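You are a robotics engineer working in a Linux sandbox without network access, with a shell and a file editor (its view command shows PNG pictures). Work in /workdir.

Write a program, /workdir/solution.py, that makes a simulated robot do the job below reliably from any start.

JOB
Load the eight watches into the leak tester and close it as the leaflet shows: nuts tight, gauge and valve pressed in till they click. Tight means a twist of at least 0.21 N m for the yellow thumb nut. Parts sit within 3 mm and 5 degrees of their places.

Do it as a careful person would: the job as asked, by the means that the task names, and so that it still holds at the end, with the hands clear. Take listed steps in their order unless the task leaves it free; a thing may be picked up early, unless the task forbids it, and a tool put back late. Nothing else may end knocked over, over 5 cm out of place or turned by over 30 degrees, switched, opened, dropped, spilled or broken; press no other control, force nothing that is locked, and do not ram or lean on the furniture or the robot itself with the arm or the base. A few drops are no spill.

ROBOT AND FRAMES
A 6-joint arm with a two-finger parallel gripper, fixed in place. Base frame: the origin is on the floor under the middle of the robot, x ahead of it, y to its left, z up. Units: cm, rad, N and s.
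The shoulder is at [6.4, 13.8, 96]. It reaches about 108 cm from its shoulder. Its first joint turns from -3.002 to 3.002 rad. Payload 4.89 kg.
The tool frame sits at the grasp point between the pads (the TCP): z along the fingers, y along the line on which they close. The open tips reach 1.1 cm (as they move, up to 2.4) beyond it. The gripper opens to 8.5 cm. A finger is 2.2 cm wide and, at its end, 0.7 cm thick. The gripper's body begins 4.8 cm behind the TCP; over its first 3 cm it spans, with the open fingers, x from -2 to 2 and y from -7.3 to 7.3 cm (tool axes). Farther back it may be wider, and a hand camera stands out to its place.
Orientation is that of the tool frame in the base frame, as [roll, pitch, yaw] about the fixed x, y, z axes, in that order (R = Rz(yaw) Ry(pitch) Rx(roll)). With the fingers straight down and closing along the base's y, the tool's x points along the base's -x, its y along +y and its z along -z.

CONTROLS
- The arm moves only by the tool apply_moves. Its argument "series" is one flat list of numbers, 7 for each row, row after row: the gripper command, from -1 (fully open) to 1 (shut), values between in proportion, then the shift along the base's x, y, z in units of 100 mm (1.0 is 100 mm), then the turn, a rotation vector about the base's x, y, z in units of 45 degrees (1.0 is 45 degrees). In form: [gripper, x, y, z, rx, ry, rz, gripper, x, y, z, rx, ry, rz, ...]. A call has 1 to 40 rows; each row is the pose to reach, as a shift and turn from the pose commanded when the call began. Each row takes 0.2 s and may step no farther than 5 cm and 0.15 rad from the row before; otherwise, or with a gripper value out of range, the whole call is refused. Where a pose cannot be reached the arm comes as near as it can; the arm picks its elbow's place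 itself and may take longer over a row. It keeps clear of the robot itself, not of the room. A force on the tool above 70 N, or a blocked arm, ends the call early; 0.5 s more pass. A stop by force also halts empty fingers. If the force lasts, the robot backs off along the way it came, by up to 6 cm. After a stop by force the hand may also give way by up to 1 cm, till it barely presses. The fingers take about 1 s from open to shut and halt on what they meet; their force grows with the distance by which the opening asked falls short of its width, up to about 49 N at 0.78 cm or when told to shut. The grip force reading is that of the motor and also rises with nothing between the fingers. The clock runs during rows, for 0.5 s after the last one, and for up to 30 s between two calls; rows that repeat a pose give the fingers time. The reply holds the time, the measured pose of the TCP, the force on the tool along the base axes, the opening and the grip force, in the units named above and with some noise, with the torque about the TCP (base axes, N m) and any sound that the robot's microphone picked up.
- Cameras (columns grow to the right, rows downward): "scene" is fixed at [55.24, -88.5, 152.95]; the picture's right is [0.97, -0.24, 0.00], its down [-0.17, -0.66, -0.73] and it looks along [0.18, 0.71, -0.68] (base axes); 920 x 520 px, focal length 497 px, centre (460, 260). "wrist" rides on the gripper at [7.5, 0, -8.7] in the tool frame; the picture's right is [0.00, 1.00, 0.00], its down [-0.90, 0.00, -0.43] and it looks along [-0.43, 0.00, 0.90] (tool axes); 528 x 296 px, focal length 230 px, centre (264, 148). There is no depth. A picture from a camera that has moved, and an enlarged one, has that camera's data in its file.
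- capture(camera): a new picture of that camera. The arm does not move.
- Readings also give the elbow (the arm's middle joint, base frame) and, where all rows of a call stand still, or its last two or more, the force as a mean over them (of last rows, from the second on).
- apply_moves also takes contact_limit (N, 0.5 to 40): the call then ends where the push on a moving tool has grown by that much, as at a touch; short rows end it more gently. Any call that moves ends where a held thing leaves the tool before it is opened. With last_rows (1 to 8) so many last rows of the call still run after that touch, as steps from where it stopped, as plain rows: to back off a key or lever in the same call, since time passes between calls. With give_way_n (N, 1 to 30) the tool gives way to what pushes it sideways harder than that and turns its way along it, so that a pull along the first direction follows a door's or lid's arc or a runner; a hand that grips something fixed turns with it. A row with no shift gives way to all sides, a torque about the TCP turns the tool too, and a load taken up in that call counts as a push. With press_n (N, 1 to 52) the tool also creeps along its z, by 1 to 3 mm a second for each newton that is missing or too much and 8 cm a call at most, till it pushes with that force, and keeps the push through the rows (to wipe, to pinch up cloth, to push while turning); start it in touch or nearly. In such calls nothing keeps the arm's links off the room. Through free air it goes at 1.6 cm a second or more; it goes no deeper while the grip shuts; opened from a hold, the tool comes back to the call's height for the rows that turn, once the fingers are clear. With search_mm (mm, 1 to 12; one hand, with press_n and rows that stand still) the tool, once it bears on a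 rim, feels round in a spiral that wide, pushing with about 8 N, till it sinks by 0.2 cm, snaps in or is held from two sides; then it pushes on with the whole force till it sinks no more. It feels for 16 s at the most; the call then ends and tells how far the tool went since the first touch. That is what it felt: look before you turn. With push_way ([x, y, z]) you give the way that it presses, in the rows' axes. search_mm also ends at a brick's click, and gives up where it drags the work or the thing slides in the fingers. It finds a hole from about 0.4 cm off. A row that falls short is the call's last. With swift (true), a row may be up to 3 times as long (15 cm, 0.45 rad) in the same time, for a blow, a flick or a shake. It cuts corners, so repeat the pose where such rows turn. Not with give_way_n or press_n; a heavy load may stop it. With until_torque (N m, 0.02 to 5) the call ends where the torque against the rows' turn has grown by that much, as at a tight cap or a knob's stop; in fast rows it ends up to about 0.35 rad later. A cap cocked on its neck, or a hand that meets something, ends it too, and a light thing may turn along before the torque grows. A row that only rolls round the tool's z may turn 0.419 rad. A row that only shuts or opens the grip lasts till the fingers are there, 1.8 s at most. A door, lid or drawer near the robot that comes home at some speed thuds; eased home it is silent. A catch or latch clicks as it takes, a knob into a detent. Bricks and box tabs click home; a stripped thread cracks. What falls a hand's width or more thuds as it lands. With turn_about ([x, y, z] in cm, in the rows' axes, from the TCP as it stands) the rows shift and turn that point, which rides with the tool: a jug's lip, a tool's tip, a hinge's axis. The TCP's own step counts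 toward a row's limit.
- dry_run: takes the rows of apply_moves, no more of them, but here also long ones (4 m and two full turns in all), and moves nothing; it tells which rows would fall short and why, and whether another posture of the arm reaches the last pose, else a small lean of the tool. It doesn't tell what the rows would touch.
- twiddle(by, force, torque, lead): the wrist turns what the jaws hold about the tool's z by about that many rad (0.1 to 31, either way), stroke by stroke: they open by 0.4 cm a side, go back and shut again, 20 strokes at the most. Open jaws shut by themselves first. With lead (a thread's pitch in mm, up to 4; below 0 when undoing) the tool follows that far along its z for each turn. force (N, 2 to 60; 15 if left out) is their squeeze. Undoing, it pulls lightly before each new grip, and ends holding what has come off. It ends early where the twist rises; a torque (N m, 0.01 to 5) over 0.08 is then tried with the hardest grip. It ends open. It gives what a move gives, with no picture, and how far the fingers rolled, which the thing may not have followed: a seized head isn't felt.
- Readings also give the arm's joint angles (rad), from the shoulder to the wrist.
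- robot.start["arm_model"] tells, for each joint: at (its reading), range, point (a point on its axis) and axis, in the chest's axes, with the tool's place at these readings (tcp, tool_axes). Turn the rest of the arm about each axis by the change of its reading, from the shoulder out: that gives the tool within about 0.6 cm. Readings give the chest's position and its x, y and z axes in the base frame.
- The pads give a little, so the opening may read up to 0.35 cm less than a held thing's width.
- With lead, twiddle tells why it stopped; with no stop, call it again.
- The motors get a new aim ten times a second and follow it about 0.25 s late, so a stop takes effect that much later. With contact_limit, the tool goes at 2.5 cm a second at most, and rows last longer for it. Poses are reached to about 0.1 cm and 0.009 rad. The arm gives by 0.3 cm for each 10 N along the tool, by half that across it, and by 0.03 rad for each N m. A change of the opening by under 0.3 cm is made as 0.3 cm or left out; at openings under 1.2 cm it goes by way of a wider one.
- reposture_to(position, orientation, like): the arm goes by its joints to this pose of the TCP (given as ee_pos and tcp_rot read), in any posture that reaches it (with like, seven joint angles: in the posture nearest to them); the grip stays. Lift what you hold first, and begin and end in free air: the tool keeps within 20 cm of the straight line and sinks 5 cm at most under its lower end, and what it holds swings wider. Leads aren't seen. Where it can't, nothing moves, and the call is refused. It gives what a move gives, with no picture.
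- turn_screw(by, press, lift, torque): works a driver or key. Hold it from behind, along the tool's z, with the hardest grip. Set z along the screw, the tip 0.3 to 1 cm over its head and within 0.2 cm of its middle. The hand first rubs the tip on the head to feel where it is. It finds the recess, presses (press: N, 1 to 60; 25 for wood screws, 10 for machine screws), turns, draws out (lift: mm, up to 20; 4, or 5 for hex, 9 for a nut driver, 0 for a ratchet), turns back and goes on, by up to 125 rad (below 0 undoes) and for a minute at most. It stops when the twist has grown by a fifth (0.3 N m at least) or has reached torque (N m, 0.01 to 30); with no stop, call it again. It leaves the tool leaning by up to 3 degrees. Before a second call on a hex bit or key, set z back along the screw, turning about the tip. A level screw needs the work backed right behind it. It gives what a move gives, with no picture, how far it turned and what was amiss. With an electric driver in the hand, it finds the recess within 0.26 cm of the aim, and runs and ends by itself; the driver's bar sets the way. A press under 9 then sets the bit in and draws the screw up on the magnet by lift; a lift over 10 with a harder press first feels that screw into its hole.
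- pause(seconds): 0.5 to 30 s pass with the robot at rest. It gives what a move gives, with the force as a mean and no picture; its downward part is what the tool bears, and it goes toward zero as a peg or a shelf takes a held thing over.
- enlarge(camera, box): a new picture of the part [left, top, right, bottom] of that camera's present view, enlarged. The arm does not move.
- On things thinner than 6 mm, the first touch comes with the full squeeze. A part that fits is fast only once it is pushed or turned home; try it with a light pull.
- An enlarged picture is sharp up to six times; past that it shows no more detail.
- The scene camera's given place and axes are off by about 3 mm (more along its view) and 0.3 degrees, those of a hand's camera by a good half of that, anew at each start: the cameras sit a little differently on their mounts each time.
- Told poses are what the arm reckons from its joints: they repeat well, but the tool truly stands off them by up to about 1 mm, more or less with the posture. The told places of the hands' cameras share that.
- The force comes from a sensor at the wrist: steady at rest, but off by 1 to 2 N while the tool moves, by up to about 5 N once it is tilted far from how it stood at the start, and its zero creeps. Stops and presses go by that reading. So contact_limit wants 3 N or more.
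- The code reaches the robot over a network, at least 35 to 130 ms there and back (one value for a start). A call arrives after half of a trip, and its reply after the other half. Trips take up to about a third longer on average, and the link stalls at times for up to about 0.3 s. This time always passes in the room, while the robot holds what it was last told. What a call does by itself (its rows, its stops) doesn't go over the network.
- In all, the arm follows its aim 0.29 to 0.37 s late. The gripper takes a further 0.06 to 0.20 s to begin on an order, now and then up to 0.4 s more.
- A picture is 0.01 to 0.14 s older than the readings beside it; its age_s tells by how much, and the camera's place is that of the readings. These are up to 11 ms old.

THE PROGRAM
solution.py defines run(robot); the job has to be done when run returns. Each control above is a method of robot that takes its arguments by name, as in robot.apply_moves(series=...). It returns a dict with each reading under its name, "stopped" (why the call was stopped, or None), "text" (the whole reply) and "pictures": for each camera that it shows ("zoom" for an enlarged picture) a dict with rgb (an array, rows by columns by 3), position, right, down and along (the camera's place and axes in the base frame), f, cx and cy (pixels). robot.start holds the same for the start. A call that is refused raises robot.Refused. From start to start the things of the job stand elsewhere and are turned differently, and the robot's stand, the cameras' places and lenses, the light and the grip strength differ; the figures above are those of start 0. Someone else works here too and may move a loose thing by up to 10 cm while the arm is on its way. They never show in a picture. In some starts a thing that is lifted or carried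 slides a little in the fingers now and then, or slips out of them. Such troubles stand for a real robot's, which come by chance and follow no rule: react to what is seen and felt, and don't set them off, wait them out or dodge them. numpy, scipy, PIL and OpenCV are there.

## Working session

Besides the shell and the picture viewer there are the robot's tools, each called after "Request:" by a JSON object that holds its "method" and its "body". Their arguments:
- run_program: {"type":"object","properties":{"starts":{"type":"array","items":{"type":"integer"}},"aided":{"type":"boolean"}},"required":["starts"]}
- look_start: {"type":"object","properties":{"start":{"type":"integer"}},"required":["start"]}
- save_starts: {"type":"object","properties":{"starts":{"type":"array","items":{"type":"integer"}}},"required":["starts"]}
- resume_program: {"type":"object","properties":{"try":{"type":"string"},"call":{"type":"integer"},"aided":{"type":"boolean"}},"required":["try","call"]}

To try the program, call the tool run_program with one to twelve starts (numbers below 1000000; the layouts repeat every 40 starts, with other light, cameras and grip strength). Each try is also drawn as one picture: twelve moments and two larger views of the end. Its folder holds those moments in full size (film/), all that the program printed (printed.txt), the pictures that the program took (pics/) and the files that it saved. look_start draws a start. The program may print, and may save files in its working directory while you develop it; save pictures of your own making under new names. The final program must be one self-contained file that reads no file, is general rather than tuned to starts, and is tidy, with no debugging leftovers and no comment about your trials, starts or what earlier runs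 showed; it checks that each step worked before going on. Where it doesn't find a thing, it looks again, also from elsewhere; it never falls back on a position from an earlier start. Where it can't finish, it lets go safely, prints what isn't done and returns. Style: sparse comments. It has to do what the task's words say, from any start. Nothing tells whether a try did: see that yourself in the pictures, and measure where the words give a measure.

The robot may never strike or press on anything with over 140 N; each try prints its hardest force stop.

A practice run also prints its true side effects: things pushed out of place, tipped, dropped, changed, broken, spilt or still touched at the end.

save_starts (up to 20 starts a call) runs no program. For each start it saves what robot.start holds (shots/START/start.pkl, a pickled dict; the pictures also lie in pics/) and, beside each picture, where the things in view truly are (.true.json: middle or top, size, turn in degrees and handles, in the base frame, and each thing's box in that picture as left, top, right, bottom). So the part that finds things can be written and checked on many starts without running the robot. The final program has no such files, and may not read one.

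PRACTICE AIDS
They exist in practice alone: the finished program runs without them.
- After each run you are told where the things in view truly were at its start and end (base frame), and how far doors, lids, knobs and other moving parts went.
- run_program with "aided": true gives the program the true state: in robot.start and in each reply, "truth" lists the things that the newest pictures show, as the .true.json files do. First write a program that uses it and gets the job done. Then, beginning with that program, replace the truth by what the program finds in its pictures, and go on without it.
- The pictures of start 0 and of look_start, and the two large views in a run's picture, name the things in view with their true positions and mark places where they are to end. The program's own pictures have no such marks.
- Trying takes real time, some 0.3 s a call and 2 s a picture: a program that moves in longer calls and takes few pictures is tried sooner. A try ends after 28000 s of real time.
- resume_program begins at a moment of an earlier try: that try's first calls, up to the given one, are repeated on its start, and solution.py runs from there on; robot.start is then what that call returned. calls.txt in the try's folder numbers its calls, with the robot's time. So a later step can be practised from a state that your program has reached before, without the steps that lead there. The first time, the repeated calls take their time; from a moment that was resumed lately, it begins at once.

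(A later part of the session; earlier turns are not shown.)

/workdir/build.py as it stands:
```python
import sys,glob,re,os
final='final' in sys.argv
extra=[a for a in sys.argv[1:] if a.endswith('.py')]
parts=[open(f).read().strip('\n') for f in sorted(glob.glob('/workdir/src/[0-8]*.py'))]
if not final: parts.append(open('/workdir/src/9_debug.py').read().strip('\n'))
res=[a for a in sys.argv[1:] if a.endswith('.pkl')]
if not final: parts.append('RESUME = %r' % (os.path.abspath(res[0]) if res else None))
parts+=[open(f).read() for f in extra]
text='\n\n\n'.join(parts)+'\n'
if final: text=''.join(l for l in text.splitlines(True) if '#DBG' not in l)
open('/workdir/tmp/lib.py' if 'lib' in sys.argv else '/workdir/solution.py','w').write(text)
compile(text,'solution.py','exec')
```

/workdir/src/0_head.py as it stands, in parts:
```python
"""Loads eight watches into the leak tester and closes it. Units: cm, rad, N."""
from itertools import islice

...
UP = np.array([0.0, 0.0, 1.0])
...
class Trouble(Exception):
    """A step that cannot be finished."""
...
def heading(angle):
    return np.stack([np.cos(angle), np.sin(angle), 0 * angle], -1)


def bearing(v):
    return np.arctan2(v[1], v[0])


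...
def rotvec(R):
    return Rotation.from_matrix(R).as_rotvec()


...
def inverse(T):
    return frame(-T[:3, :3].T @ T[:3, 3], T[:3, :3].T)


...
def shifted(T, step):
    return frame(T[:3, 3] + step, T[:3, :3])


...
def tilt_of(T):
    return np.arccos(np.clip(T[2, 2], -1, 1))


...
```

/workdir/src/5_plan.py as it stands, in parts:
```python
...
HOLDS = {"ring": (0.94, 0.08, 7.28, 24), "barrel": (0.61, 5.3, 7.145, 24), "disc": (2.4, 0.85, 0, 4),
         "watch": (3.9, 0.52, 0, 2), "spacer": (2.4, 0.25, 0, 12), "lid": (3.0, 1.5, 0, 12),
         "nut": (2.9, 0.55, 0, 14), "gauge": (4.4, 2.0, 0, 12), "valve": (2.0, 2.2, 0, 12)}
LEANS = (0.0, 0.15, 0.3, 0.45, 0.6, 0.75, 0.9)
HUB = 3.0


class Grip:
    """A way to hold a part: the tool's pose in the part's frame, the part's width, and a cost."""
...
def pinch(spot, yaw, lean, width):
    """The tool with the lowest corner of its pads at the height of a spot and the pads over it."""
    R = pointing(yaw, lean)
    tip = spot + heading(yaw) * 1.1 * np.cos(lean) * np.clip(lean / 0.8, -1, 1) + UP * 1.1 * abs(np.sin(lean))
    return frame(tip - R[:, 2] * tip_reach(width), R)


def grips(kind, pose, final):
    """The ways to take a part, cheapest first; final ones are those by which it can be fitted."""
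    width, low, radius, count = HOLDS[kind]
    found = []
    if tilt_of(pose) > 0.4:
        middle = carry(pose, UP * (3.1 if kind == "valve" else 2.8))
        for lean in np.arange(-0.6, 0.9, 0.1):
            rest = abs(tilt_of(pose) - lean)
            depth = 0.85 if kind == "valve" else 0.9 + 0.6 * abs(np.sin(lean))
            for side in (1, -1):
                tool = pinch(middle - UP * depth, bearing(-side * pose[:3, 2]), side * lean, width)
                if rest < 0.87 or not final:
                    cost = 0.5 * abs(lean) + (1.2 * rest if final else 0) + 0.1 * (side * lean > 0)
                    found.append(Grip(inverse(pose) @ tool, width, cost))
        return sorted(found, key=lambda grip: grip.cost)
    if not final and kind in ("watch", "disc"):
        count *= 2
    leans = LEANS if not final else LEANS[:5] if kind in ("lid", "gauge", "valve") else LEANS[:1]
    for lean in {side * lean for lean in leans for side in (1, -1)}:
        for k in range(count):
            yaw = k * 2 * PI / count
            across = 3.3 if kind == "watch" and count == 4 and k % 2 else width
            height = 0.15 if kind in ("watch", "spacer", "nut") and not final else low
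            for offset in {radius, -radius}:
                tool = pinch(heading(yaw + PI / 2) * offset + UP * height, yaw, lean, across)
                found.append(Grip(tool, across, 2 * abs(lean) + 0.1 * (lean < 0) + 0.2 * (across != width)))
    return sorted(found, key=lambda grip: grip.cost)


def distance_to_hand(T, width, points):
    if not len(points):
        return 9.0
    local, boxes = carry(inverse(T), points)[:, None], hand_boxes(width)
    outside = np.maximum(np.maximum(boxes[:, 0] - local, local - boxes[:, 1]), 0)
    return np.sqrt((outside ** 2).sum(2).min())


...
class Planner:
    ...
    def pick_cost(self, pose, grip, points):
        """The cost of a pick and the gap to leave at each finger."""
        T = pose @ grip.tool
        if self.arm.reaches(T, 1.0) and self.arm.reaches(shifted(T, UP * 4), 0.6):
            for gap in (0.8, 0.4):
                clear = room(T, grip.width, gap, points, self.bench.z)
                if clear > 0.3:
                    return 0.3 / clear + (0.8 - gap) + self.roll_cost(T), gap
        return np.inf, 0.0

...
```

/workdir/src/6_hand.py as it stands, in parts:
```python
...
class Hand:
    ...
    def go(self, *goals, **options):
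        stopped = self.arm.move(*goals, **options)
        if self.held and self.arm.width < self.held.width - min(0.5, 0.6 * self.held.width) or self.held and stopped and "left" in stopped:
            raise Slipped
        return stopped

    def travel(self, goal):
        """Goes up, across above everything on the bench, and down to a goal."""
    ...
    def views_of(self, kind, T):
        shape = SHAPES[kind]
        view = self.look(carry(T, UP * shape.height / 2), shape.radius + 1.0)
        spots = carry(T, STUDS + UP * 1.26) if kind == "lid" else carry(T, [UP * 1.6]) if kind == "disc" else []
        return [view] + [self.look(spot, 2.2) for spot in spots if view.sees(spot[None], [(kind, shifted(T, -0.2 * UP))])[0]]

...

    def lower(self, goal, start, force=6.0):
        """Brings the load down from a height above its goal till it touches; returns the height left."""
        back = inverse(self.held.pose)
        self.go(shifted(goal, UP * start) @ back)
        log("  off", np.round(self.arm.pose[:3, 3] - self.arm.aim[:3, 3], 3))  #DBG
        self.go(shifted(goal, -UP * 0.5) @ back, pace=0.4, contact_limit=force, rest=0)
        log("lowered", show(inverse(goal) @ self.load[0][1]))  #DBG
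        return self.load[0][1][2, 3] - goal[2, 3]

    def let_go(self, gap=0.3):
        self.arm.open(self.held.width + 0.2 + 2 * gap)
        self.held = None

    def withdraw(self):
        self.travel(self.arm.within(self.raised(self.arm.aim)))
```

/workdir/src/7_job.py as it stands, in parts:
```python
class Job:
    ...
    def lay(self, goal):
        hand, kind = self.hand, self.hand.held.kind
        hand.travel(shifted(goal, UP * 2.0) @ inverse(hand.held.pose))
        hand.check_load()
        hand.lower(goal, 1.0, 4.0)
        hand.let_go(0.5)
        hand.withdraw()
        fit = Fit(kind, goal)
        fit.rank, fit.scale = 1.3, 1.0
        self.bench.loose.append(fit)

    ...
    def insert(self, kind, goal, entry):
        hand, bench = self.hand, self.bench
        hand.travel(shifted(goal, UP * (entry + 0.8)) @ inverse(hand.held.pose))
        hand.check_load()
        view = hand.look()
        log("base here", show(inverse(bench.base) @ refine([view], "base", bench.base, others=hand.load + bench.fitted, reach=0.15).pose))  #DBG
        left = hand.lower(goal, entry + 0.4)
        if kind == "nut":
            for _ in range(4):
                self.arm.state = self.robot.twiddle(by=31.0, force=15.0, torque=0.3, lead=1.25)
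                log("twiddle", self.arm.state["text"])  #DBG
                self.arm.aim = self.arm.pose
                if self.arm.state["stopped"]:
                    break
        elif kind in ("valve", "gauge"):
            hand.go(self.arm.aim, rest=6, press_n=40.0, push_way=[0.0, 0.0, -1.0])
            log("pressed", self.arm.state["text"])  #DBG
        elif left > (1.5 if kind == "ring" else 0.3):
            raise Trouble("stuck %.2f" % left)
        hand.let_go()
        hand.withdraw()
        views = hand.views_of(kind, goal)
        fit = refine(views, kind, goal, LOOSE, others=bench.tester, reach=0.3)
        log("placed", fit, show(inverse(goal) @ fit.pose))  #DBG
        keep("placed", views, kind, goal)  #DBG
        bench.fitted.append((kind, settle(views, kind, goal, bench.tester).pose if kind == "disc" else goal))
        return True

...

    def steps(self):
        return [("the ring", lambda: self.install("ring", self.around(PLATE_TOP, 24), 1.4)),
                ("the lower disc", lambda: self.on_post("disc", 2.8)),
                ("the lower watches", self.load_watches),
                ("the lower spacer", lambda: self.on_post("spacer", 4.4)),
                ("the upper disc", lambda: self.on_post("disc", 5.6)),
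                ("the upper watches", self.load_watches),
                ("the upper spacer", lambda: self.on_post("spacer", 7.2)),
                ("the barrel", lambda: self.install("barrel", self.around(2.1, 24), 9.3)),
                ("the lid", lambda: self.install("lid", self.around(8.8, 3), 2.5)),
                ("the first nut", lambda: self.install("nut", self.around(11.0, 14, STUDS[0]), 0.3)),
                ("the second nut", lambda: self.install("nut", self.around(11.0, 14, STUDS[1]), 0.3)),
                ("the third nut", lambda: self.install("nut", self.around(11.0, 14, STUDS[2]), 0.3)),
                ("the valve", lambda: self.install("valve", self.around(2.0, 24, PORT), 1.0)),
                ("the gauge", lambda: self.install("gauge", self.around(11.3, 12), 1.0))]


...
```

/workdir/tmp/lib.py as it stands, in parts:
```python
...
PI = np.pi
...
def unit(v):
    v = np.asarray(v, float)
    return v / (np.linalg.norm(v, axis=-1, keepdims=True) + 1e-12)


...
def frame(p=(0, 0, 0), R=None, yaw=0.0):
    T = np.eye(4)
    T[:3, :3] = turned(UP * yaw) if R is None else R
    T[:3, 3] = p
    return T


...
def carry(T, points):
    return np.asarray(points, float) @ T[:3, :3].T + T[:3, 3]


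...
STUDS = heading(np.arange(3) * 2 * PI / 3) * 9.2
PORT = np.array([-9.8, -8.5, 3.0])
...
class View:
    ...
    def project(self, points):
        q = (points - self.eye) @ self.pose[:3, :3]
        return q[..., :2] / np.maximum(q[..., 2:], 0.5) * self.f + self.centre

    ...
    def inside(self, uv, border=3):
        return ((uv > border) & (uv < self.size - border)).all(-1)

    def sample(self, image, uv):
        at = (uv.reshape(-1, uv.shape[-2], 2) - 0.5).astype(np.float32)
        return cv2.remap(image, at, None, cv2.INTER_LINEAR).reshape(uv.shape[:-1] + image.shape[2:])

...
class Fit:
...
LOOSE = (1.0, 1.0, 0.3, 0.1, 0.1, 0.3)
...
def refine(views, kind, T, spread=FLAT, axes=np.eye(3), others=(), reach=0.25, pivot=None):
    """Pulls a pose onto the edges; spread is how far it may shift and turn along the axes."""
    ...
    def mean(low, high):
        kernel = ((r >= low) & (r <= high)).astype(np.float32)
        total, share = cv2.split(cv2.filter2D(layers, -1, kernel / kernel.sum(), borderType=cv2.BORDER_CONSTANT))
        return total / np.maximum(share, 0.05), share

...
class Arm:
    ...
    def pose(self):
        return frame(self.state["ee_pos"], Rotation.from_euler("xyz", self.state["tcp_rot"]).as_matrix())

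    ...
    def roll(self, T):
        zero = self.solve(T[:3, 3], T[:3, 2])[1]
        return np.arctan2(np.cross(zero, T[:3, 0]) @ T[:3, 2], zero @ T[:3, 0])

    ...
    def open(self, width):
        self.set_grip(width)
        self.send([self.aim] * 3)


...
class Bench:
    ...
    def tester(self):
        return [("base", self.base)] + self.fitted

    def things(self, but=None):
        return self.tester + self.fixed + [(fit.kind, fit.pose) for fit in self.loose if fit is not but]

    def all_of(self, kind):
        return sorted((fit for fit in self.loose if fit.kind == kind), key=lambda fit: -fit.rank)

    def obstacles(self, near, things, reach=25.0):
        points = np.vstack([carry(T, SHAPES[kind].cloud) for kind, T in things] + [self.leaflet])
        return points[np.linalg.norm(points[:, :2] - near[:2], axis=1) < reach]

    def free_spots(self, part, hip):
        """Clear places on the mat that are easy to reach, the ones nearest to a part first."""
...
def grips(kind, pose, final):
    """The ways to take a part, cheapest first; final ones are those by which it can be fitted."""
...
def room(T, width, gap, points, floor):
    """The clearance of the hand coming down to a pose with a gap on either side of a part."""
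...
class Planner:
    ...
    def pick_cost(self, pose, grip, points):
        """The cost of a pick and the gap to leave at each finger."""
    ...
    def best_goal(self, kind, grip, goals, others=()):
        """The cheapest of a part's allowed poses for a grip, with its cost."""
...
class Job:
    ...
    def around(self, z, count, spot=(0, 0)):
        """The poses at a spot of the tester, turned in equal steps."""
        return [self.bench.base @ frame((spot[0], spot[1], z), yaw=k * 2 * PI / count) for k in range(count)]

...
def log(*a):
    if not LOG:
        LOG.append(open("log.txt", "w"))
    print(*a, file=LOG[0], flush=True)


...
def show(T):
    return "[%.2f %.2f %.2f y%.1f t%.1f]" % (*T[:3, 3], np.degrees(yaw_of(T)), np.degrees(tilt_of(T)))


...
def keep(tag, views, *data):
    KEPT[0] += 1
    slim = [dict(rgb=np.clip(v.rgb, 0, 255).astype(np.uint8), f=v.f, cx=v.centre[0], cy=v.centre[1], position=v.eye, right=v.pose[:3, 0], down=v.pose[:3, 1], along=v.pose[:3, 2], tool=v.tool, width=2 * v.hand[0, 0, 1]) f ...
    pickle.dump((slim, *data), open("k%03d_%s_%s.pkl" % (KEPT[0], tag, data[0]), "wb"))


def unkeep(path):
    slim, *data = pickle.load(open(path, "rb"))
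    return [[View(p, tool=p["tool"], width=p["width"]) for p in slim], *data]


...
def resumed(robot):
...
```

View /workdir/tmp/a.png

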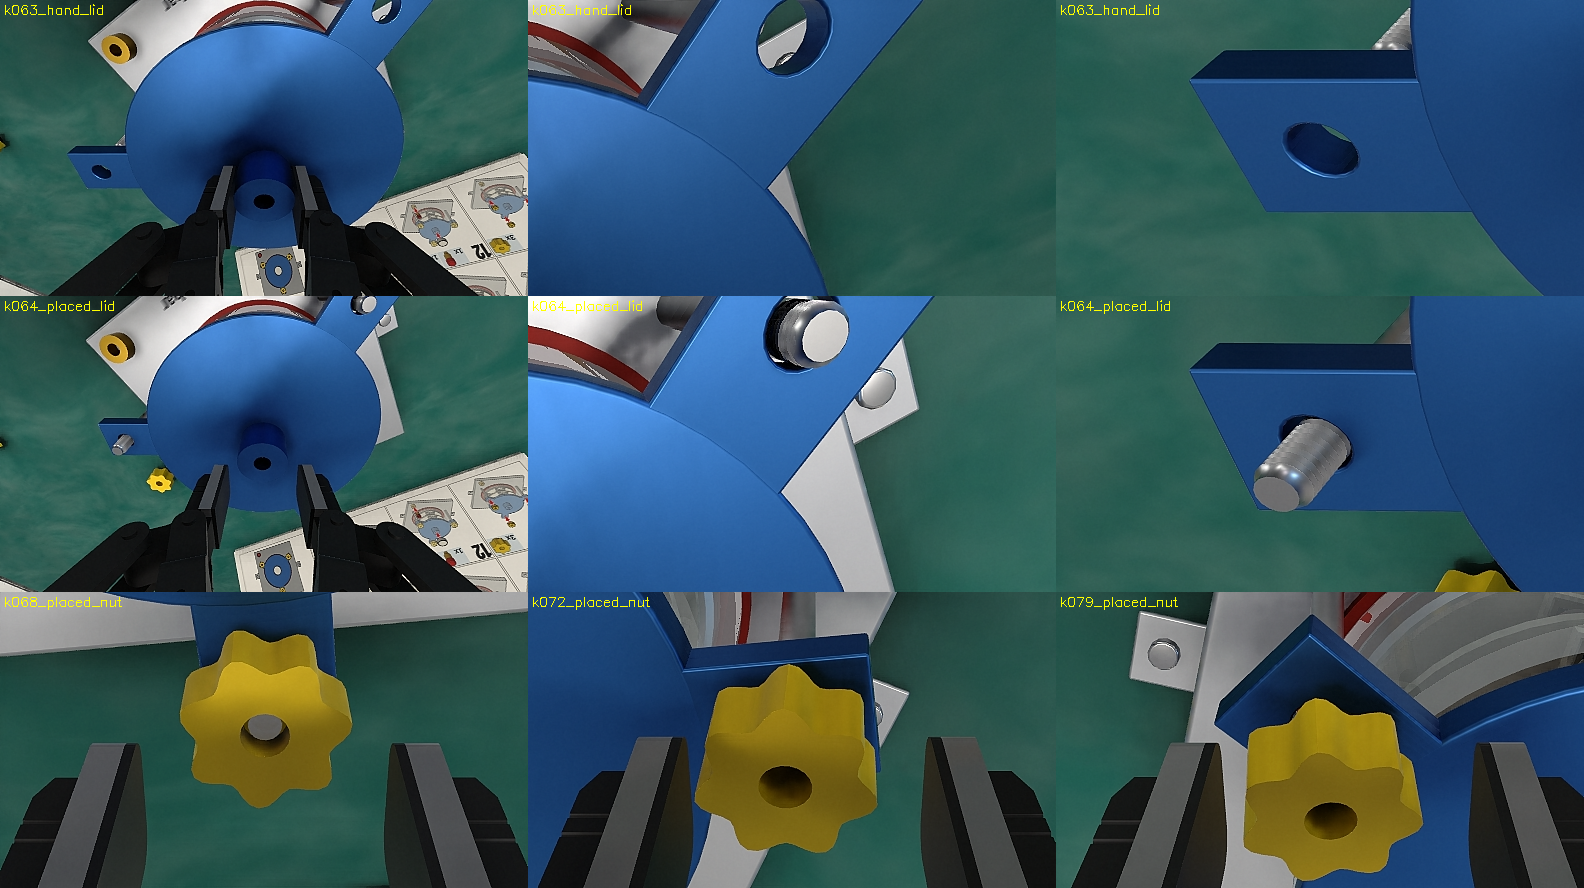

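```bash
cd /workdir/tmp; python3 - <<'E'
from lib import *
views,kind,T=unkeep('../runs/011_start0/k063_hand_lid.pkl')
T=refine(views,kind,T,LOOSE).pose
print(show(T))
# scan the z of the lower edge of the lug sides and the lower hole edge
for v in views[1:]:
    for k in range(3):
        for name,a,b in (('side-',(7.8,-1.29),(10.3,-1.29)),('side+',(7.8,1.29),(10.3,1.29))):
            res=[]
            for z in np.arange(-0.2,1.45,0.02):
                P=carry(T@frame(yaw=k*2*PI/3),np.linspace((*a,z),(*b,z),20)); uv=v.project(P)
                if not v.inside(uv).all(): continue
                d=unit(uv[-1]-uv[0]); n=np.array([-d[1],d[0]])
                res.append((np.linalg.norm((v.sample(v.rgb,uv+n)-v.sample(v.rgb,uv-n)).mean(0)),z))
            if res:
                g=np.array(res); pk=[(round(g[i,1],2),round(g[i,0])) for i in range(1,len(g)-1) if g[i,0]>g[i-1,0] and g[i,0]>=g[i+1,0] and g[i,0]>12]
                print(k,name,pk)
E
grep -E "^  move" ../runs/011_start0/log.txt | sed -n '12,40p' | cut -c1-130
```

```text
[86.07 -3.64 86.08 y-0.1 t0.3]
1 side- [(np.float64(1.18), 79), (np.float64(1.24), 53)]
2 side- [(np.float64(0.38), 13), (np.float64(0.54), 119), (np.float64(1.26), 94), (np.float64(1.32), 49), (np.float64(1.36), 58)]
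2 side+ [(np.float64(0.36), 24), (np.float64(0.46), 13), (np.float64(1.22), 26), (np.float64(1.26), 41)]
  move 7 {} [ 67.04  -6.46 111.68] [67.02, -6.42, 111.62] [0.5, -0.1, 0.2] 8.53 None 
  move 12 {} [ 66.91 -46.46 111.68] [66.93, -46.47, 111.64] [-0.7, -0.1, 0.0] 8.53 None 
  move 5 {} [ 81.39 -43.08 109.87] [81.39, -43.03, 109.95] [-0.1, 0.0, 0.8] 8.53 None 
  move 22 {} [90.27 31.57 89.74] [90.26, 31.58, 89.72] [0.2, -0.2, 0.6] 8.53 None 
  move 3 {} [90.27 31.57 89.74] [90.27, 31.56, 89.73] [0.3, -0.2, 0.3] 2.52 None 
  move 4 {'contact_limit': 6.0} [90.86 31.81 81.39] [90.86, 31.8, 81.43] [0.1, -0.2, 0.2] 2.52 None 
  move 1 {} [90.86 31.83 80.88] [90.87, 31.83, 80.87] [0.2, -0.8, 0.5] 2.52 None 
  move 7 {'contact_limit': 5.0} [90.86 31.83 77.88] [90.86, 31.8, 77.9] [0.4, -0.2, 0.3] 2.52 None 
  move 3 {} [90.86 31.83 77.88] [90.86, 31.8, 77.91] [0.3, -0.3, 0.3] 0.99 None 
  move 20 {} [ 85.94 -10.82  80.42] [85.95, -10.84, 80.44] [0.3, -0.3, 0.2] 0.99 None 
  move 2 {} [ 85.94 -10.82  80.02] [85.96, -10.86, 80.03] [0.4, -0.3, 0.0] 0.99 None 
  move 6 {'contact_limit': 6.0} [ 85.94 -10.82  77.72] [85.96, -10.85, 79.27] [0.0, -0.5, 1.0] 0.99 stopped in row 5: the force on
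  move 3 {} [ 85.94 -10.82  79.27] [85.96, -10.85, 79.28] [0.0, -0.6, 0.6] 1.76 None 
  move 4 {} [ 85.94 -10.82  89.75] [85.94, -10.86, 89.75] [0.3, -0.2, -0.3] 1.76 None 
  move 12 {} [72.77 25.5  89.74] [72.75, 25.54, 89.67] [0.8, -0.6, 0.0] 1.76 None 
  move 3 {} [72.77 25.51 89.72] [72.76, 25.51, 89.68] [0.3, -0.4, 0.2] 3.96 None 
  move 4 {'contact_limit': 6.0} [72.81 25.61 80.77] [72.82, 25.57, 80.77] [0.5, -0.3, 0.8] 3.96 None 
  move 1 {} [72.83 25.63 80.29] [72.84, 25.68, 80.26] [0.3, -0.3, 0.5] 3.96 None 
  move 7 {'contact_limit': 5.0} [72.83 25.63 77.29] [72.84, 25.66, 77.28] [0.4, -0.3, 0.8] 3.96 None 
  move 3 {} [72.83 25.63 77.29] [72.84, 25.66, 77.29] [0.3, -0.5, 0.5] 2.39 None 
  move 16 {} [86.02 -3.57 86.34] [86.0, -3.58, 86.24] [0.1, -0.4, -0.1] 2.39 None 
  move 2 {} [86.02 -3.57 85.94] [86.02, -3.58, 85.96] [0.4, 0.0, 0.0] 2.39 None 
  move 17 {'contact_limit': 6.0} [86.02 -3.57 79.54] [86.1, -3.57, 80.1] [0.0, 0.0, 0.8] 2.39 stopped in row 17: the force on the 
  move 3 {} [86.02 -3.57 80.1 ] [86.09, -3.57, 80.11] [0.3, -0.3, 0.5] 3.16 None 
  move 4 {} [86.02 -3.57 89.74] [86.02, -3.57, 89.7] [0.0, -0.2, -0.5] 3.16 None 
  move 9 {} [ 75.14 -26.44  89.74] [75.09, -26.49, 89.72] [0.3, 0.2, -0.1] 3.16 None 
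  move 3 {} [ 75.12 -26.46  89.73] [75.1, -26.46, 89.72] [0.4, 0.2, 0.1] 5.47 None 
  move 4 {'contact_limit': 6.0} [ 75.12 -26.44  80.3 ] [75.12, -26.39, 80.28] [-0.1, -0.4, 0.7] 5.47 None 
  move 1 {} [ 75.09 -26.42  79.83] [75.14, -26.36, 79.79] [0.6, 0.0, 0.8] 5.47 None 
```

```bash
cd /workdir; cat > tools/off.py <<'E'
import sys; sys.path[:0]=['/workdir/tmp','/workdir/tools']
import lib
from lib import *
class Fake:
    start={}; calls=0
def load(path):
    lib.RESUME=path
    return resumed(Fake())
E
grep -A12 "^in hand nut.95" runs/011_start0/log.txt | cut -c1-200 | head -8; cd tmp; python3 - <<'E'
import sys; sys.path.append('../tools')
from off import *
job=load('../runs/011_start0/c390.pkl'); B=job.bench
print([(f,f.rank) for f in B.loose])
for c in (28,66,173,257,316):
    print(c,[(f,round(f.rank,2)) for f in load('../runs/011_start0/c%03d.pkl'%c).bench.all_of('valve')])
E
```

```text
in hand nut[95.17 -3.60 86.09 y76.8 t0.2] s0.92 c1.00 n100 change [-0.01 -0.02 -0.04 y-0.0 t0.1]
base here [0.03 0.01 -0.00 y0.1 t0.0]
  move 2 {} [95.2  -3.62 88.67] [95.25, -3.59, 88.67] [0.5, -0.1, 0.1] 2.95 None 
  off [ 0.054  0.032 -0.002]
  move 4 {'contact_limit': 6.0} [95.2  -3.62 87.47] [95.2, -3.57, 87.66] [0.9, -0.3, 4.0] 2.93 None 
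lowered [0.05 0.01 -0.31 y-0.1 t0.0]
twiddle time: 555.5
ee_pos: [95.2, -3.57, 87.37]
[(block[68.61 -8.93 74.01 y-1.1 t0.0] s1.00 c1.00 n84, np.float64(1.2485528588294983)), (valve[70.64 6.04 74.62 y-58.7 t81.5] s0.70 c0.79 n126, np.float64(0.9557903943553803)), (gauge[69.56 -1.73 74.01 y-0.1 t0.0] s0.62 c1.00 n119, np.float64(0.9218487514167273))]
28 [(valve[70.60 6.01 74.64 y-57.2 t82.7] s0.70 c0.79 n126, np.float64(0.96))]
66 [(valve[70.61 5.94 74.56 y-58.3 t81.6] s0.70 c0.79 n126, np.float64(0.96))]
173 [(valve[70.64 6.04 74.62 y-58.7 t81.5] s0.70 c0.79 n126, np.float64(0.96))]
257 [(valve[70.64 6.04 74.62 y-58.7 t81.5] s0.70 c0.79 n126, np.float64(0.96))]
316 [(valve[70.64 6.04 74.62 y-58.7 t81.5] s0.70 c0.79 n126, np.float64(0.96))]
```

```bash
cd /workdir/tmp; python3 - <<'E'
import sys; sys.path.append('../tools')
from off import *
job=load('../runs/011_start0/c390.pkl'); B=job.bench; P=job.planner
part=B.all_of('valve')[0]
pts=B.obstacles(part.middle,B.things(part))
for g in grips('valve',part.pose,False)[:30:2]:
    T=part.pose@g.tool
    print(show(T),round(g.cost,2),P.pick_cost(part.pose,g,pts),round(room(T,g.width,.8,pts,B.z),2),round(job.arm.roll(T),2))
print(len(B.free_spots(part,job.arm.hip)),B.free_spots(part,job.arm.hip)[:3])
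goals=job.around(2.0,24,PORT)
for g in grips('valve',part.pose,True): print(round(g.cost,2),P.best_goal('valve',g,goals,B.things(part))[0],end='; ')
E
```

```text
[72.24 3.42 76.64 y-58.6 t180.0] 0.0 (inf, 0.0) 0.0 -2.27
[72.19 3.51 76.74 y-58.6 t174.3] 0.05 (inf, 0.0) 0.0 -2.24
[72.13 3.60 76.82 y-58.6 t168.5] 0.1 (inf, 0.0) 0.0 -2.22
[72.41 3.15 76.86 y121.4 t162.8] 0.15 (inf, 0.0) 0.0 0.77
[72.07 3.70 76.86 y-58.6 t162.8] 0.15 (inf, 0.0) 0.0 -2.2
[72.47 3.05 76.88 y121.4 t157.1] 0.2 (inf, 0.0) 0.0 0.72
[72.01 3.80 76.88 y-58.6 t157.1] 0.2 (inf, 0.0) 0.0 -2.18
[72.53 2.95 76.88 y121.4 t151.4] 0.25 (inf, 0.0) 0.0 0.68
[71.95 3.90 76.88 y-58.6 t151.4] 0.25 (inf, 0.0) 0.0 -2.17
[72.60 2.84 76.84 y121.4 t145.6] 0.3 (inf, 0.0) 0.0 0.63
[71.88 4.01 76.84 y-58.6 t145.6] 0.3 (inf, 0.0) 0.0 -2.17
[72.53 2.95 76.88 y-58.6 t151.4] 0.35 (inf, 0.0) 0.0 -2.46
[71.95 3.90 76.88 y121.4 t151.4] 0.35 (inf, 0.0) 0.0 0.97
[72.60 2.84 76.84 y-58.6 t145.6] 0.4 (inf, 0.0) 0.0 -2.51
[72.67 2.72 76.78 y-58.6 t139.9] 0.45 (inf, 0.0) 0.0 -2.57
190 [[66.          8.         74.01009602]
 [66.          6.         74.01009602]
 [70.         10.         74.01009602]]
1.15 0.20394827275781635; 1.22 0.203788239976269; 1.25 0.2598040944833388; 1.29 0.2035628557240755; 1.32 0.2579493560498413; 1.39 0.2558632893261693; 
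```

```bash
cd /workdir; python3 - <<'E'
p='/workdir/src/5_plan.py'; s=open(p).read()
i=s.index('def grips('); j=s.index('def distance_to_hand')
s=s[:i]+'''def lying_grips(kind, pose, final):
    """Grips on a valve or gauge that lies on its side."""
    found, stem = [], bearing(-pose[:3, 2])
    spots = ((3.1, 2.0), (1.45, 1.6), (3.9, 2.0), (-0.2, 0.9)) if kind == "valve" else ((2.8, 4.4), (3.2, 4.4))
    for rank, (along, width) in enumerate(spots[:1] if final else spots):
        middle = carry(pose, UP * along)
        for lean in np.arange(-0.6, 0.9, 0.1):
            rest = abs(tilt_of(pose) - lean)
            depth = 0.5 + 0.11 * along if kind == "valve" else 0.9 + 0.6 * abs(np.sin(lean)) - 0.3 * rank
            for side in (1, -1) if rest < 0.87 or not final else ():
                tool = pinch(middle - UP * depth, stem + (side < 0) * PI, side * lean, width)
                cost = 0.5 * abs(lean) + (1.2 * rest if final else 0.3 * rank) + 0.1 * (side * lean > 0)
                found.append(Grip(inverse(pose) @ tool, width, cost))
    if kind == "valve" and not final:
        for yaw, aside, lean in product((stem + PI / 2, stem - PI / 2), (0.0, 0.8, -0.8), (0.0, 0.4, -0.4)):
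            tool = pinch(carry(pose, UP * 1.9) + heading(yaw) * aside - UP * 0.7, yaw, lean, 3.8)
            found.append(Grip(inverse(pose) @ tool, 3.8, 1.2 + 0.3 * abs(aside) + abs(lean)))
    return found


def standing_grips(kind, final):
    width, low, radius, count = HOLDS[kind]
    if not final and kind in ("watch", "disc"):
        count *= 2
    if not final and kind in ("watch", "spacer", "nut"):
        low = 0.15
    leans = LEANS if not final else LEANS[:5] if kind in ("lid", "gauge", "valve") else LEANS[:1]
    found = []
    for lean, k, offset in product({side * lean for lean in leans for side in (1, -1)}, range(count), {radius, -radius}):
        yaw, across = k * 2 * PI / count, 3.3 if kind == "watch" and count == 4 and k % 2 else width
        tool = pinch(heading(yaw + PI / 2) * offset + UP * low, yaw, lean, across)
        found.append(Grip(tool, across, 2 * abs(lean) + 0.1 * (lean < 0) + 0.2 * (across != width)))
    return found


def grips(kind, pose, final):
    """The ways to take a part, cheapest first; by the final ones it can be fitted."""
    found = lying_grips(kind, pose, final) if tilt_of(pose) > 0.4 else standing_grips(kind, final)
    return sorted(found, key=lambda grip: grip.cost)


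'''+s[j:]
s=s.replace('''            for gap in (0.8, 0.4):
                clear = room(T, grip.width, gap, points, self.bench.z)
                if clear > 0.3:''','''            for gap in (0.8, 0.45, 0.25):
                clear = room(T, grip.width, gap, points, self.bench.z)
                if clear > min(0.3, 0.6 * gap):''')
s=s.replace('HUB = 3.0\n','')
open(p,'w').write(s)
p='/workdir/src/0_head.py'; s=open(p).read()
s=s.replace('import islice','import islice, product')
open(p,'w').write(s)

p='/workdir/src/6_hand.py'; s=open(p).read()
i=s.index('    def lower('); j=s.index('    def let_go')
s=s[:i]+'''    def align(self, T):
        """Nudges the tool until it truly stands at a pose."""
        self.go(T)
        for _ in range(3):
            off = T[:3, 3] - self.arm.pose[:3, 3]
            log("  off", np.round(off, 3), np.round(rotvec(T[:3, :3] @ self.arm.pose[:3, :3].T), 4))  #DBG
            if np.linalg.norm(off[:2]) < 0.025:
                break
            self.go(shifted(self.arm.aim, 0.8 * np.clip(off, -0.15, 0.15)))

    def sink(self, goal, end=-0.5, force=6.0):
        """Lowers the load to a height over its goal or till it touches; returns the height left."""
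        self.go(shifted(self.arm.aim, UP * (end - self.height_over(goal))), pace=0.4, contact_limit=force, rest=0)
        log("lowered", show(inverse(goal) @ self.load[0][1]), self.arm.state["force"])  #DBG
        return self.height_over(goal)

    def height_over(self, goal):
        return self.load[0][1][2, 3] - goal[2, 3]

    def lower(self, goal, start, end=-0.5, force=6.0):
        self.align(shifted(goal, UP * start) @ inverse(self.held.pose))
        return self.sink(goal, end, force)

'''+s[j:]
s=s.replace('''raise Slipped
        return''','''raise Slipped
        return''')
open(p,'w').write(s)

p='/workdir/src/7_job.py'; s=open(p).read()
i=s.index('        left = hand.lower(goal, entry + 0.4)'); j=s.index('        hand.let_go()\n        hand.withdraw()\n        views')
s=s[:i]+'''        if kind == "barrel":
            hand.lower(goal, entry + 0.4, 1.0)
            left = hand.lower(shifted(goal, [0.0, 0.0, 0]), 0.7)
        else:
            left = hand.lower(goal, entry + 0.4)
        if kind == "lid" and left > 0.15:
            hand.go(self.arm.aim, rest=6, press_n=12.0, search_mm=2.0, push_way=[0.0, 0.0, -1.0])
            log("search", self.arm.state["text"], hand.height_over(goal))  #DBG
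            self.arm.aim = self.arm.pose
        elif kind == "nut":
            for _ in range(3):
                self.arm.state = self.robot.twiddle(by=12.0, force=15.0, torque=0.06, lead=1.25)
                log("twiddle", self.arm.state["text"])  #DBG
                self.arm.aim = self.arm.pose
                if self.arm.state["stopped"]:
                    break
        elif kind in ("valve", "gauge"):
            hand.go(self.arm.aim, rest=6, press_n=45.0, push_way=[0.0, 0.0, -1.0])
            log("pressed", self.arm.state["text"], hand.height_over(goal))  #DBG
            self.arm.aim = self.arm.pose
            hand.go(shifted(self.arm.aim, UP * 0.01))
            log("relaxed", self.arm.state["text"], hand.height_over(goal))  #DBG
        elif left > (1.5 if kind == "ring" else 0.3):
            raise Trouble("stuck %.2f" % left)
'''+s[j:]
s=s.replace('self.around(8.8, 3), 2.5','self.around(8.6, 3), 2.3').replace('self.around(11.3, 12)','self.around(11.1, 12)')
s=s.replace('self.around(11.0, 14, STUDS[0]), 0.3','self.around(10.7, 14, STUDS[0]), 0.6').replace('self.around(11.0, 14, STUDS[1]), 0.3','self.around(10.7, 14, STUDS[1]), 0.6').replace('self.around(11.0, 14, STUDS[2]), 0.3','self.around(10.7, 14, STUDS[2]), 0.6')
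s=s.replace("hand.lower(goal, 1.0, 4.0)","hand.lower(goal, 1.0, force=4.0)")
s=s.replace('''                ("the valve",''','''                ("tightening", self.tighten),
                ("the valve",''')
s=s.replace('''    def steps(self):''','''    def tighten(self):
        hand, arm = self.hand, self.arm
        for torque in (0.3, 0.3):
            for stud in STUDS:
                goals = self.around(9.95, 14, stud)
                grip = grips("nut", goals[0], True)[0]
                goal = self.planner.best_goal("nut", grip, goals, self.bench.tester[:1])[1]
                hand.travel(shifted(goal, UP * 3) @ grip.tool)
                arm.open(3.9)
                views = hand.views_of("nut", goal)
                keep("tight", views, "nut", goal)  #DBG
                hand.go(goal @ grip.tool, pace=0.5, contact_limit=5.0)
                arm.state = self.robot.twiddle(by=15.0, force=15.0, torque=torque, lead=1.25)
                log("twiddle", arm.state["text"], getattr(self.robot, "truth", None) and [t for t in self.robot.truth if "nut" in t["name"]])  #DBG
                arm.aim = arm.pose
                arm.open(3.9)
                hand.withdraw()

    def steps(self):''')
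open(p,'w').write(s)
E
python3 build.py runs/011_start0/c274.pkl
```

```text
(no output)
```

Request:
{"method": "resume_program", "body": {"try": "011_start0", "call": 274, "aided": true}}

```text
start 0: the program ran to its end; ended at 1314 s after 242 calls; force stops 0; side effects: none; picture: runs/012_start0/film.png
truly, at the start (base frame, cm): red sealing ring middle [96.0, 37.1, 75.5], turned -9.0 degrees; clear pressure barrel middle [94.7, 15.5, 77.5], turned 153.0 degrees; blue pressure lid middle [91.9, -37.6, 75.7], turned 172.0 degrees; carousel disc middle [73.4, 44.2, 74.8], turned -125.0 degrees; orange spacer middle [73.2, 15.7, 74.6], turned 2.0 degrees; sealed grey watch middle [84.3, -19.6, 74.5], turned 155.0 degrees; sealed grey watch middle [67.6, -18.9, 74.5], turned -157.0 degrees; sealed grey watch middle [66.9, -36.7, 74.5], turned -93.0 degrees; sealed grey watch middle [75.1, -26.3, 74.5], turned -25.0 degrees; carousel disc middle [72.8, 25.7, 74.8], turned 83.0 degrees; orange spacer middle [65.4, 14.0, 74.6], turned 60.0 degrees; sealed grey watch middle [75.5, -17.9, 74.5], turned -101.0 degrees; sealed grey watch middle [68.4, -46.1, 74.5], turned 172.0 degrees; sealed grey watch middle [68.1, -52.6, 74.5], turned 162.0 degrees; sealed grey watch middle [76.5, -40.8, 74.5], turned -72.0 degrees; yellow thumb nut middle [86.5, -58.1, 74.9], turned 74.0 degrees
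truly, at the end (base frame, cm): red sealing ring middle [86.0, -3.6, 75.8], turned 36.0 degrees; clear pressure barrel middle [86.0, -3.5, 79.6], turned 138.0 degrees; blue pressure lid middle [85.3, -4.9, 84.3], turned 150.0 degrees; carousel disc middle [86.1, -3.5, 80.4], turned 180.0 degrees; carousel disc middle [86.1, -3.5, 77.6], turned 90.0 degrees; sealed grey watch middle [86.1, -7.4, 80.5], turned 90.0 degrees; sealed grey watch middle [86.1, -7.4, 77.7], turned 90.0 degrees; yellow thumb nut middle [81.4, -11.5, 84.8], turned 112.0 degrees; yellow thumb nut middle [95.2, -3.5, 84.8], turned -93.0 degrees; yellow thumb nut middle [81.4, 4.5, 84.8], turned -172.0 degrees; pressure gauge middle [86.0, -3.6, 86.9], turned 178.0 degrees; red relief valve middle [76.2, -12.0, 77.9], turned 173.0 degrees; fitting holder middle [68.7, -8.9, 74.9], turned -91.0 degrees; leaflet middle [118.3, -1.4, 87.3], turned -90.0 degrees; seal rest middle [96.0, 37.1, 74.6], turned -9.0 degrees
```

```bash
cd /workdir; grep -v -E "^  move.*None +$|^(time|tcp_rot|joint|elbow|chest|grip_w|grasp_f|mean|close|gripped|base here|strokes|$)" runs/012_start0/log.txt | cut -c1-250 | head -190
```

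```text
===== the barrel call 274 time 415.1 cpu 0
plan barrel True barrel[94.70 15.33 74.02 y0.0 t0.1] s0.89 c1.00 n189 tool [92.84 22.24 81.73 y-165.0 t179.9] cost 0.41 0.8 goal [85.99 -3.59 76.11 y-15.2 t0.0]
in hand barrel[85.96 -3.65 86.13 y-15.2 t0.3] s0.83 c1.00 n65 change [-0.02 -0.02 -0.06 y-0.0 t0.1]
  off [-0.019  0.04  -0.009] [-0.0014 -0.0036 -0.0017]
  off [ 0.051 -0.08   0.061] [ 0.0006 -0.0036 -0.0017]
  off [-0.059  0.03   0.001] [-0.0014 -0.0036 -0.0017]
lowered [-0.01 0.03 1.01 y0.1 t0.2] [0.5, -0.2, -1.7]
  off [-0.029 -0.03  -0.019] [-0.0014 -0.0036 -0.0017]
  off [-0.009  0.07   0.031] [-0.0014 -0.0036 -0.0017]
  off [ 0.071 -0.06   0.011] [-0.0014 -0.0036 -0.0017]
  move 3 {'contact_limit': 6.0} [86.09  3.52 83.36] [86.07, 3.5, 83.85] [-0.6, -0.5, 0.2] 0.64 stopped in row 3: the force on the tool changed by as much as was aske 
lowered [0.02 -0.06 0.06 y-0.0 t0.2] [-0.6, -0.5, 0.2]
placed barrel[85.99 -3.59 76.13 y-15.2 t0.1] s0.88 c1.00 n141 [-0.00 -0.00 0.02 y-0.0 t0.1]
===== the lid call 299 time 449.6 cpu 2
plan lid True lid[92.09 -36.15 74.02 y22.1 t0.1] s1.00 c1.00 n209 tool [91.93 -36.13 78.02 y172.1 t171.3] cost 0.73 0.8 goal [85.99 -3.59 82.61 y-0.2 t0.0]
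in hand lid[86.01 -3.50 85.68 y0.1 t0.1] s0.87 c1.00 n191 change [-0.01 0.02 0.04 y0.1 t0.2]
  off [-0.016  0.085  0.023] [-0.0024  0.0009 -0.0037]
  off [ 0.024 -0.085 -0.017] [-0.0024  0.0009 -0.0037]
  off [ 0.024 -0.075 -0.007] [-0.0024  0.0009 -0.0037]
  move 8 {'contact_limit': 6.0} [85.83 -3.52 86.13] [85.88, -3.53, 86.61] [-0.2, 0.1, -2.0] 3.0 stopped in row 8: the force on the tool changed by as much as was aske 
lowered [0.09 -0.06 0.01 y0.1 t0.1] [-0.2, 0.1, -2.0]
placed lid[86.01 -3.66 82.66 y0.0 t0.1] s0.81 c1.00 n182 [0.02 -0.07 0.05 y0.2 t0.1]
===== the first nut call 327 time 478.1 cpu 3
plan nut True nut[75.51 -34.26 74.02 y34.2 t0.0] s0.99 c1.00 n101 tool [75.51 -34.26 76.93 y137.1 t180.0] cost 0.64 0.8 goal [95.19 -3.62 84.71 y76.9 t0.0]
in hand nut[95.15 -3.59 86.07 y76.7 t0.1] s0.97 c1.00 n96 change [-0.02 0.01 -0.03 y0.1 t0.1]
  off [ 0.023 -0.035  0.048] [-0.002   0.004  -0.0045]
  off [-0.037  0.095 -0.082] [-0.003   0.004  -0.0045]
  off [ 0.023 -0.055  0.018] [-0.002   0.004  -0.0045]
  move 4 {'contact_limit': 6.0} [95.15 -3.6  87.15] [95.12, -3.58, 87.6] [0.5, -0.3, 1.2] 2.84 stopped in row 4: the force on the tool changed by as much as was aske 
lowered [0.03 0.02 -0.04 y-0.4 t0.3] [0.5, -0.3, 1.2]
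twiddle time: 558.2
ee_pos: [95.13, -3.63, 87.43]
force: [0.4, -0.3, 0.5]
moment: [0.04, 0.08, 0.0]
fingers rolled: 12.008
twiddle time: 615.6
ee_pos: [95.21, -3.54, 87.28]
force: [0.4, -0.5, 0.1]
moment: [0.07, 0.08, 0.0]
fingers rolled: 12.008
twiddle time: 672.7
ee_pos: [95.29, -3.47, 87.06]
force: [-0.1, -0.4, 0.7]
moment: [0.05, 0.01, -0.01]
fingers rolled: 12.008
placed nut[95.10 -3.81 84.76 y59.9 t8.8] s0.17 c0.85 n100 [-0.20 0.04 0.05 y-17.0 t8.8]
===== the second nut call 350 time 675.3 cpu 4
plan nut True nut[89.82 -20.61 74.02 y20.6 t0.0] s0.97 c1.00 n105 tool [89.82 -20.61 76.93 y149.2 t180.0] cost 0.41 0.8 goal [81.42 4.39 84.71 y51.2 t0.0]
in hand nut[81.36 4.39 86.08 y51.2 t0.6] s0.98 c1.00 n88 change [-0.01 -0.01 -0.04 y0.0 t0.2]
  off [ 0.046  0.01  -0.043] [ 0.0024  0.0019 -0.    ]
  off [-0.054  0.03  -0.033] [ 0.0024  0.0019 -0.    ]
  off [ 0.056 -0.01   0.097] [ 0.0024  0.0019 -0.    ]
  move 4 {'contact_limit': 6.0} [81.4   4.41 87.19] [81.38, 4.42, 87.64] [0.4, -0.1, 1.0] 2.8 stopped in row 4: the force on the tool changed by as much as was aske 
lowered [0.03 0.01 -0.04 y0.0 t0.0] [0.4, -0.1, 1.0]
twiddle time: 746.2
ee_pos: [81.41, 4.42, 87.45]
force: [0.4, -0.3, -0.1]
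moment: [0.03, 0.07, -0.01]
fingers rolled: 12.008
twiddle time: 805.4
ee_pos: [81.41, 4.43, 87.23]
force: [0.7, -0.4, 0.1]
moment: [0.05, 0.11, 0.0]
fingers rolled: 12.008
twiddle time: 864.2
ee_pos: [81.39, 4.4, 87.15]
force: [0.3, -0.4, 0.1]
moment: [0.06, 0.07, 0.0]
fingers rolled: 12.008
placed nut[81.40 4.38 83.95 y45.4 t0.1] s0.88 c1.00 n105 [-0.02 0.01 -0.76 y-5.8 t0.1]
===== the third nut call 373 time 866.8 cpu 6
plan nut False nut[86.38 -58.23 74.01 y21.9 t0.0] s1.00 c1.00 n103 tool [86.11 -57.84 76.77 y124.8 t154.2] cost 1.11 0.8 goal [76.00 -48.00 74.01 y21.9 t0.0]
in hand nut[76.03 -48.00 75.97 y21.8 t0.1] s0.96 c1.00 n101 change [0.01 0.02 0.02 y0.0 t0.0]
  off [-0.032  0.026 -0.025] [-0.002  -0.0002 -0.0055]
  off [-0.032  0.016 -0.025] [-0.002  -0.0002 -0.0055]
  off [0.088 0.016 0.045] [-0.002  -0.0002 -0.0055]
  move 4 {'contact_limit': 4.0} [ 75.78 -47.59  76.26] [75.79, -47.57, 76.79] [-0.5, 0.1, 2.5] 3.0 stopped in row 4: the force on the tool changed by as much as was aske 
lowered [0.06 0.05 0.00 y0.3 t0.1] [-0.5, 0.1, 2.5]
plan nut True nut[76.00 -48.00 74.01 y21.9 t0.0] s0.00 c0.00 n0 tool [76.00 -48.00 76.93 y124.8 t180.0] cost 0.41 0.8 goal [81.36 -11.54 84.71 y51.2 t0.0]
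in hand nut[81.38 -11.59 86.14 y51.3 t0.2] s0.93 c1.00 n101 change [-0.05 -0.01 -0.03 y0.1 t0.1]
  off [-0.033  0.023 -0.003] [-0.0018  0.0007 -0.0005]
  off [ 0.067 -0.027 -0.023] [-0.0018  0.0007 -0.0005]
  off [-0.043  0.013  0.007] [-0.0018  0.0007 -0.0005]
  move 4 {'contact_limit': 6.0} [ 81.35 -11.55  87.1 ] [81.41, -11.55, 87.58] [0.7, -0.8, 1.4] 3.0 stopped in row 4: the force on the tool changed by as much as was aske 
lowered [0.04 -0.04 -0.04 y-0.1 t0.1] [0.7, -0.8, 1.4]
twiddle time: 975.3
ee_pos: [81.42, -11.53, 87.42]
force: [-0.2, -0.5, 0.1]
moment: [0.06, 0.01, 0.01]
fingers rolled: 12.008
twiddle time: 1021.2
ee_pos: [81.38, -11.51, 87.28]
force: [0.3, -1.0, 0.4]
moment: [0.13, 0.07, 0.01]
fingers rolled: 12.008
twiddle time: 1075.9
ee_pos: [81.35, -11.48, 87.13]
force: [0.1, -0.8, 0.6]
moment: [0.1, 0.05, -0.01]
fingers rolled: 12.008
placed nut[81.36 -11.55 84.71 y61.2 t3.0] s0.13 c0.83 n102 [-0.01 -0.01 0.00 y10.0 t3.0]
===== tightening call 414 time 1078.5 cpu 7
twiddle time: 1103.0
ee_pos: [95.2, -3.6, 86.88]
force: [0.3, -0.8, 0.7]
moment: [0.1, 0.07, -0.01]
fingers rolled: 1.955
stopped: the twist at the wrist rose to the torque asked for [{'name': 'yellow thumb nut', 'centre': [81.4, -11.5, 84.9], 'size': [3.0, 3.0, 1.9], 'yaw': -163.0, 'tilt': 0, 'foot_top_z': [83.9, 85.8]}]
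twiddle time: 1127.9
ee_pos: [81.41, 4.4, 86.93]
force: [0.4, -0.5, 0.3]
moment: [0.05, 0.09, 0.0]
fingers rolled: 1.414
stopped: the twist at the wrist rose to the torque asked for [{'name': 'yellow thumb nut', 'centre': [81.4, -11.5, 84.9], 'size': [3.0, 3.0, 1.9], 'yaw': -163.0, 'tilt': 0, 'foot_top_z': [83.9, 85.8]}]
twiddle time: 1153.1
ee_pos: [81.41, -11.48, 86.8]
force: [0.5, -0.9, 0.7]
moment: [0.12, 0.09, -0.01]
fingers rolled: 1.344
stopped: the twist at the wrist rose to the torque asked for [{'name': 'yellow thumb nut', 'centre': [81.4, -11.5, 84.8], 'size': [3.0, 3.0, 1.9], 'yaw': 109.0, 'tilt': 0, 'foot_top_z': [83.9, 85.8]}]
twiddle time: 1178.8
ee_pos: [95.22, -3.59, 86.89]
force: [0.1, -0.8, 0.6]
moment: [0.11, 0.04, -0.01]
fingers rolled: 0.0
stopped: the twist at the wrist rose to the torque asked for [{'name': 'yellow thumb nut', 'centre': [81.4, -11.5, 84.8], 'size': [3.0, 3.0, 1.9], 'yaw': 109.0, 'tilt': 0, 'foot_top_z': [83.9, 85.8]}]
twiddle time: 1199.5
ee_pos: [81.47, 4.39, 86.87]
force: [0.2, -0.6, 0.5]
moment: [0.08, 0.07, -0.01]
fingers rolled: 0.14
stopped: the twist at the wrist rose to the torque asked for [{'name': 'yellow thumb nut', 'centre': [81.4, -11.5, 84.8], 'size': [3.0, 3.0, 1.9], 'yaw': 109.0, 'tilt': 0, 'foot_top_z': [83.9, 85.8]}]
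twiddle time: 1220.2
ee_pos: [81.35, -11.51, 86.87]
force: [0.5, -0.8, 0.4]
moment: [0.1, 0.1, -0.01]
fingers rolled: 0.0
stopped: the twist at the wrist rose to the torque asked for [{'name': 'yellow thumb nut', 'centre': [81.4, -11.5, 84.8], 'size': [3.0, 3.0, 1.9], 'yaw': 112.0, 'tilt': 0, 'foot_top_z': [83.9, 85.8]}]
===== the valve call 457 time 1222.9 cpu 8
plan valve False valve[70.64 6.04 74.62 y-58.7 t81.5] s0.70 c0.79 n126 tool [70.59 6.12 76.64 y121.4 t174.3] cost 1.26 0.8 goal [65.02 9.60 74.62 y-58.7 t81.5]
in hand valve[65.04 9.56 76.49 y-58.2 t81.2] s0.88 c1.00 n17 change [-0.02 0.01 -0.00 y-0.1 t0.4]
  off [-0.017 -0.038 -0.036] [-0.0003  0.0006  0.0002]
  off [-0.007 -0.038 -0.036] [ 0.0007 -0.0011 -0.0001]
  off [0.043 0.092 0.074] [ 0.0007 -0.0011 -0.0001]
  move 4 {'contact_limit': 4.0} [65.    9.59 76.24] [64.94, 9.58, 76.74] [0.1, -0.9, 0.0] 0.88 stopped in row 4: the force on the tool changed by as much as was aske 
lowered [0.02 -0.04 -0.03 y-0.1 t0.0] [0.1, -0.9, 0.0]
plan valve True valve[65.02 9.60 74.62 y-58.7 t81.5] s0.00 c0.00 n0 tool [67.12 6.16 76.71 y121.4 t134.2] cost 1.60 0.8 goal [76.16 -12.06 76.01 y-15.2 t0.0]
in hand valve[76.05 -12.08 77.80 y-15.2 t0.1] s0.91 c0.67 n75 change [-0.03 -0.04 -0.01 y-0.0 t0.1]
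  off [-0.033  0.026 -0.014] [-0.0014  0.0005 -0.0007]
  off [ 0.087  0.026 -0.024] [-0.0014  0.0005 -0.0007]
  off [-0.063 -0.054  0.016] [-0.0014  0.0005 -0.0007]
  move 5 {'contact_limit': 6.0} [ 74.68 -11.64  79.75] [74.76, -11.69, 80.83] [-0.2, 0.2, -1.6] 1.96 stopped in row 5: the force on the tool changed by as much as was aske 
lowered [0.07 -0.02 0.56 y0.1 t0.1] [-0.2, 0.2, -1.6]
  move 7 {'press_n': 45.0, 'push_way': [0.0, 0.0, -1.0]} [ 74.68 -11.64  80.83] [74.79, -11.68, 79.21] [-4.0, 1.8, 31.2] 1.96 None heard: snap
pressed time: 1283.3
ee_pos: [74.79, -11.68, 79.21]
force: [-4.0, 1.8, 31.2]
moment: [-0.09, -0.24, -0.02]
heard: snap -1.006361114115478
relaxed time: 1284.3
ee_pos: [74.79, -11.68, 79.21]
force: [-3.8, 1.7, 31.3]
moment: [-0.06, -0.23, 0.0]
placed valve[76.21 -12.08 76.00 y-15.2 t0.3] s0.98 c0.78 n81 [0.06 -0.01 -0.01 y0.0 t0.3]
===== the gauge call 497 time 1288.3 cpu 16
plan gauge True gauge[69.56 -1.73 74.01 y-0.1 t0.0] s0.62 c1.00 n119 tool [69.56 -1.73 78.21 y179.9 t180.0] cost 0.42 0.8 goal [85.99 -3.59 85.11 y-0.2 t0.0]
in hand gauge[85.97 -3.65 86.89 y-0.4 t0.2] s0.93 c0.50 n116 change [-0.01 -0.01 0.01 y-0.0 t0.1]
  off [-0.015  0.012  0.04 ] [ 0.0025 -0.0023  0.0033]
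  move 5 {'contact_limit': 6.0} [86.05 -3.59 88.85] [86.08, -3.62, 89.43] [1.2, -1.1, 0.9] 4.4 stopped in row 5: the force on the tool changed by as much as was aske 
lowered [0.02 -0.04 0.12 y-0.2 t0.2] [1.2, -1.1, 0.9]
  move 7 {'press_n': 45.0, 'push_way': [0.0, 0.0, -1.0]} [86.05 -3.59 89.43] [86.23, -3.65, 88.35] [-3.2, -0.6, 31.5] 4.35 None heard: snap
pressed time: 1309.8
ee_pos: [86.23, -3.65, 88.35]
force: [-3.2, -0.6, 31.5]
moment: [0.2, 0.2, 0.0]
heard: snap -0.9605771005901715
relaxed time: 1310.9
ee_pos: [86.23, -3.65, 88.33]
force: [-3.2, -0.4, 31.4]
moment: [0.17, 0.21, 0.0]
placed gauge[86.06 -3.66 85.12 y-0.2 t0.1] s0.96 c0.31 n122 [0.07 -0.07 0.01 y0.0 t0.1]
```

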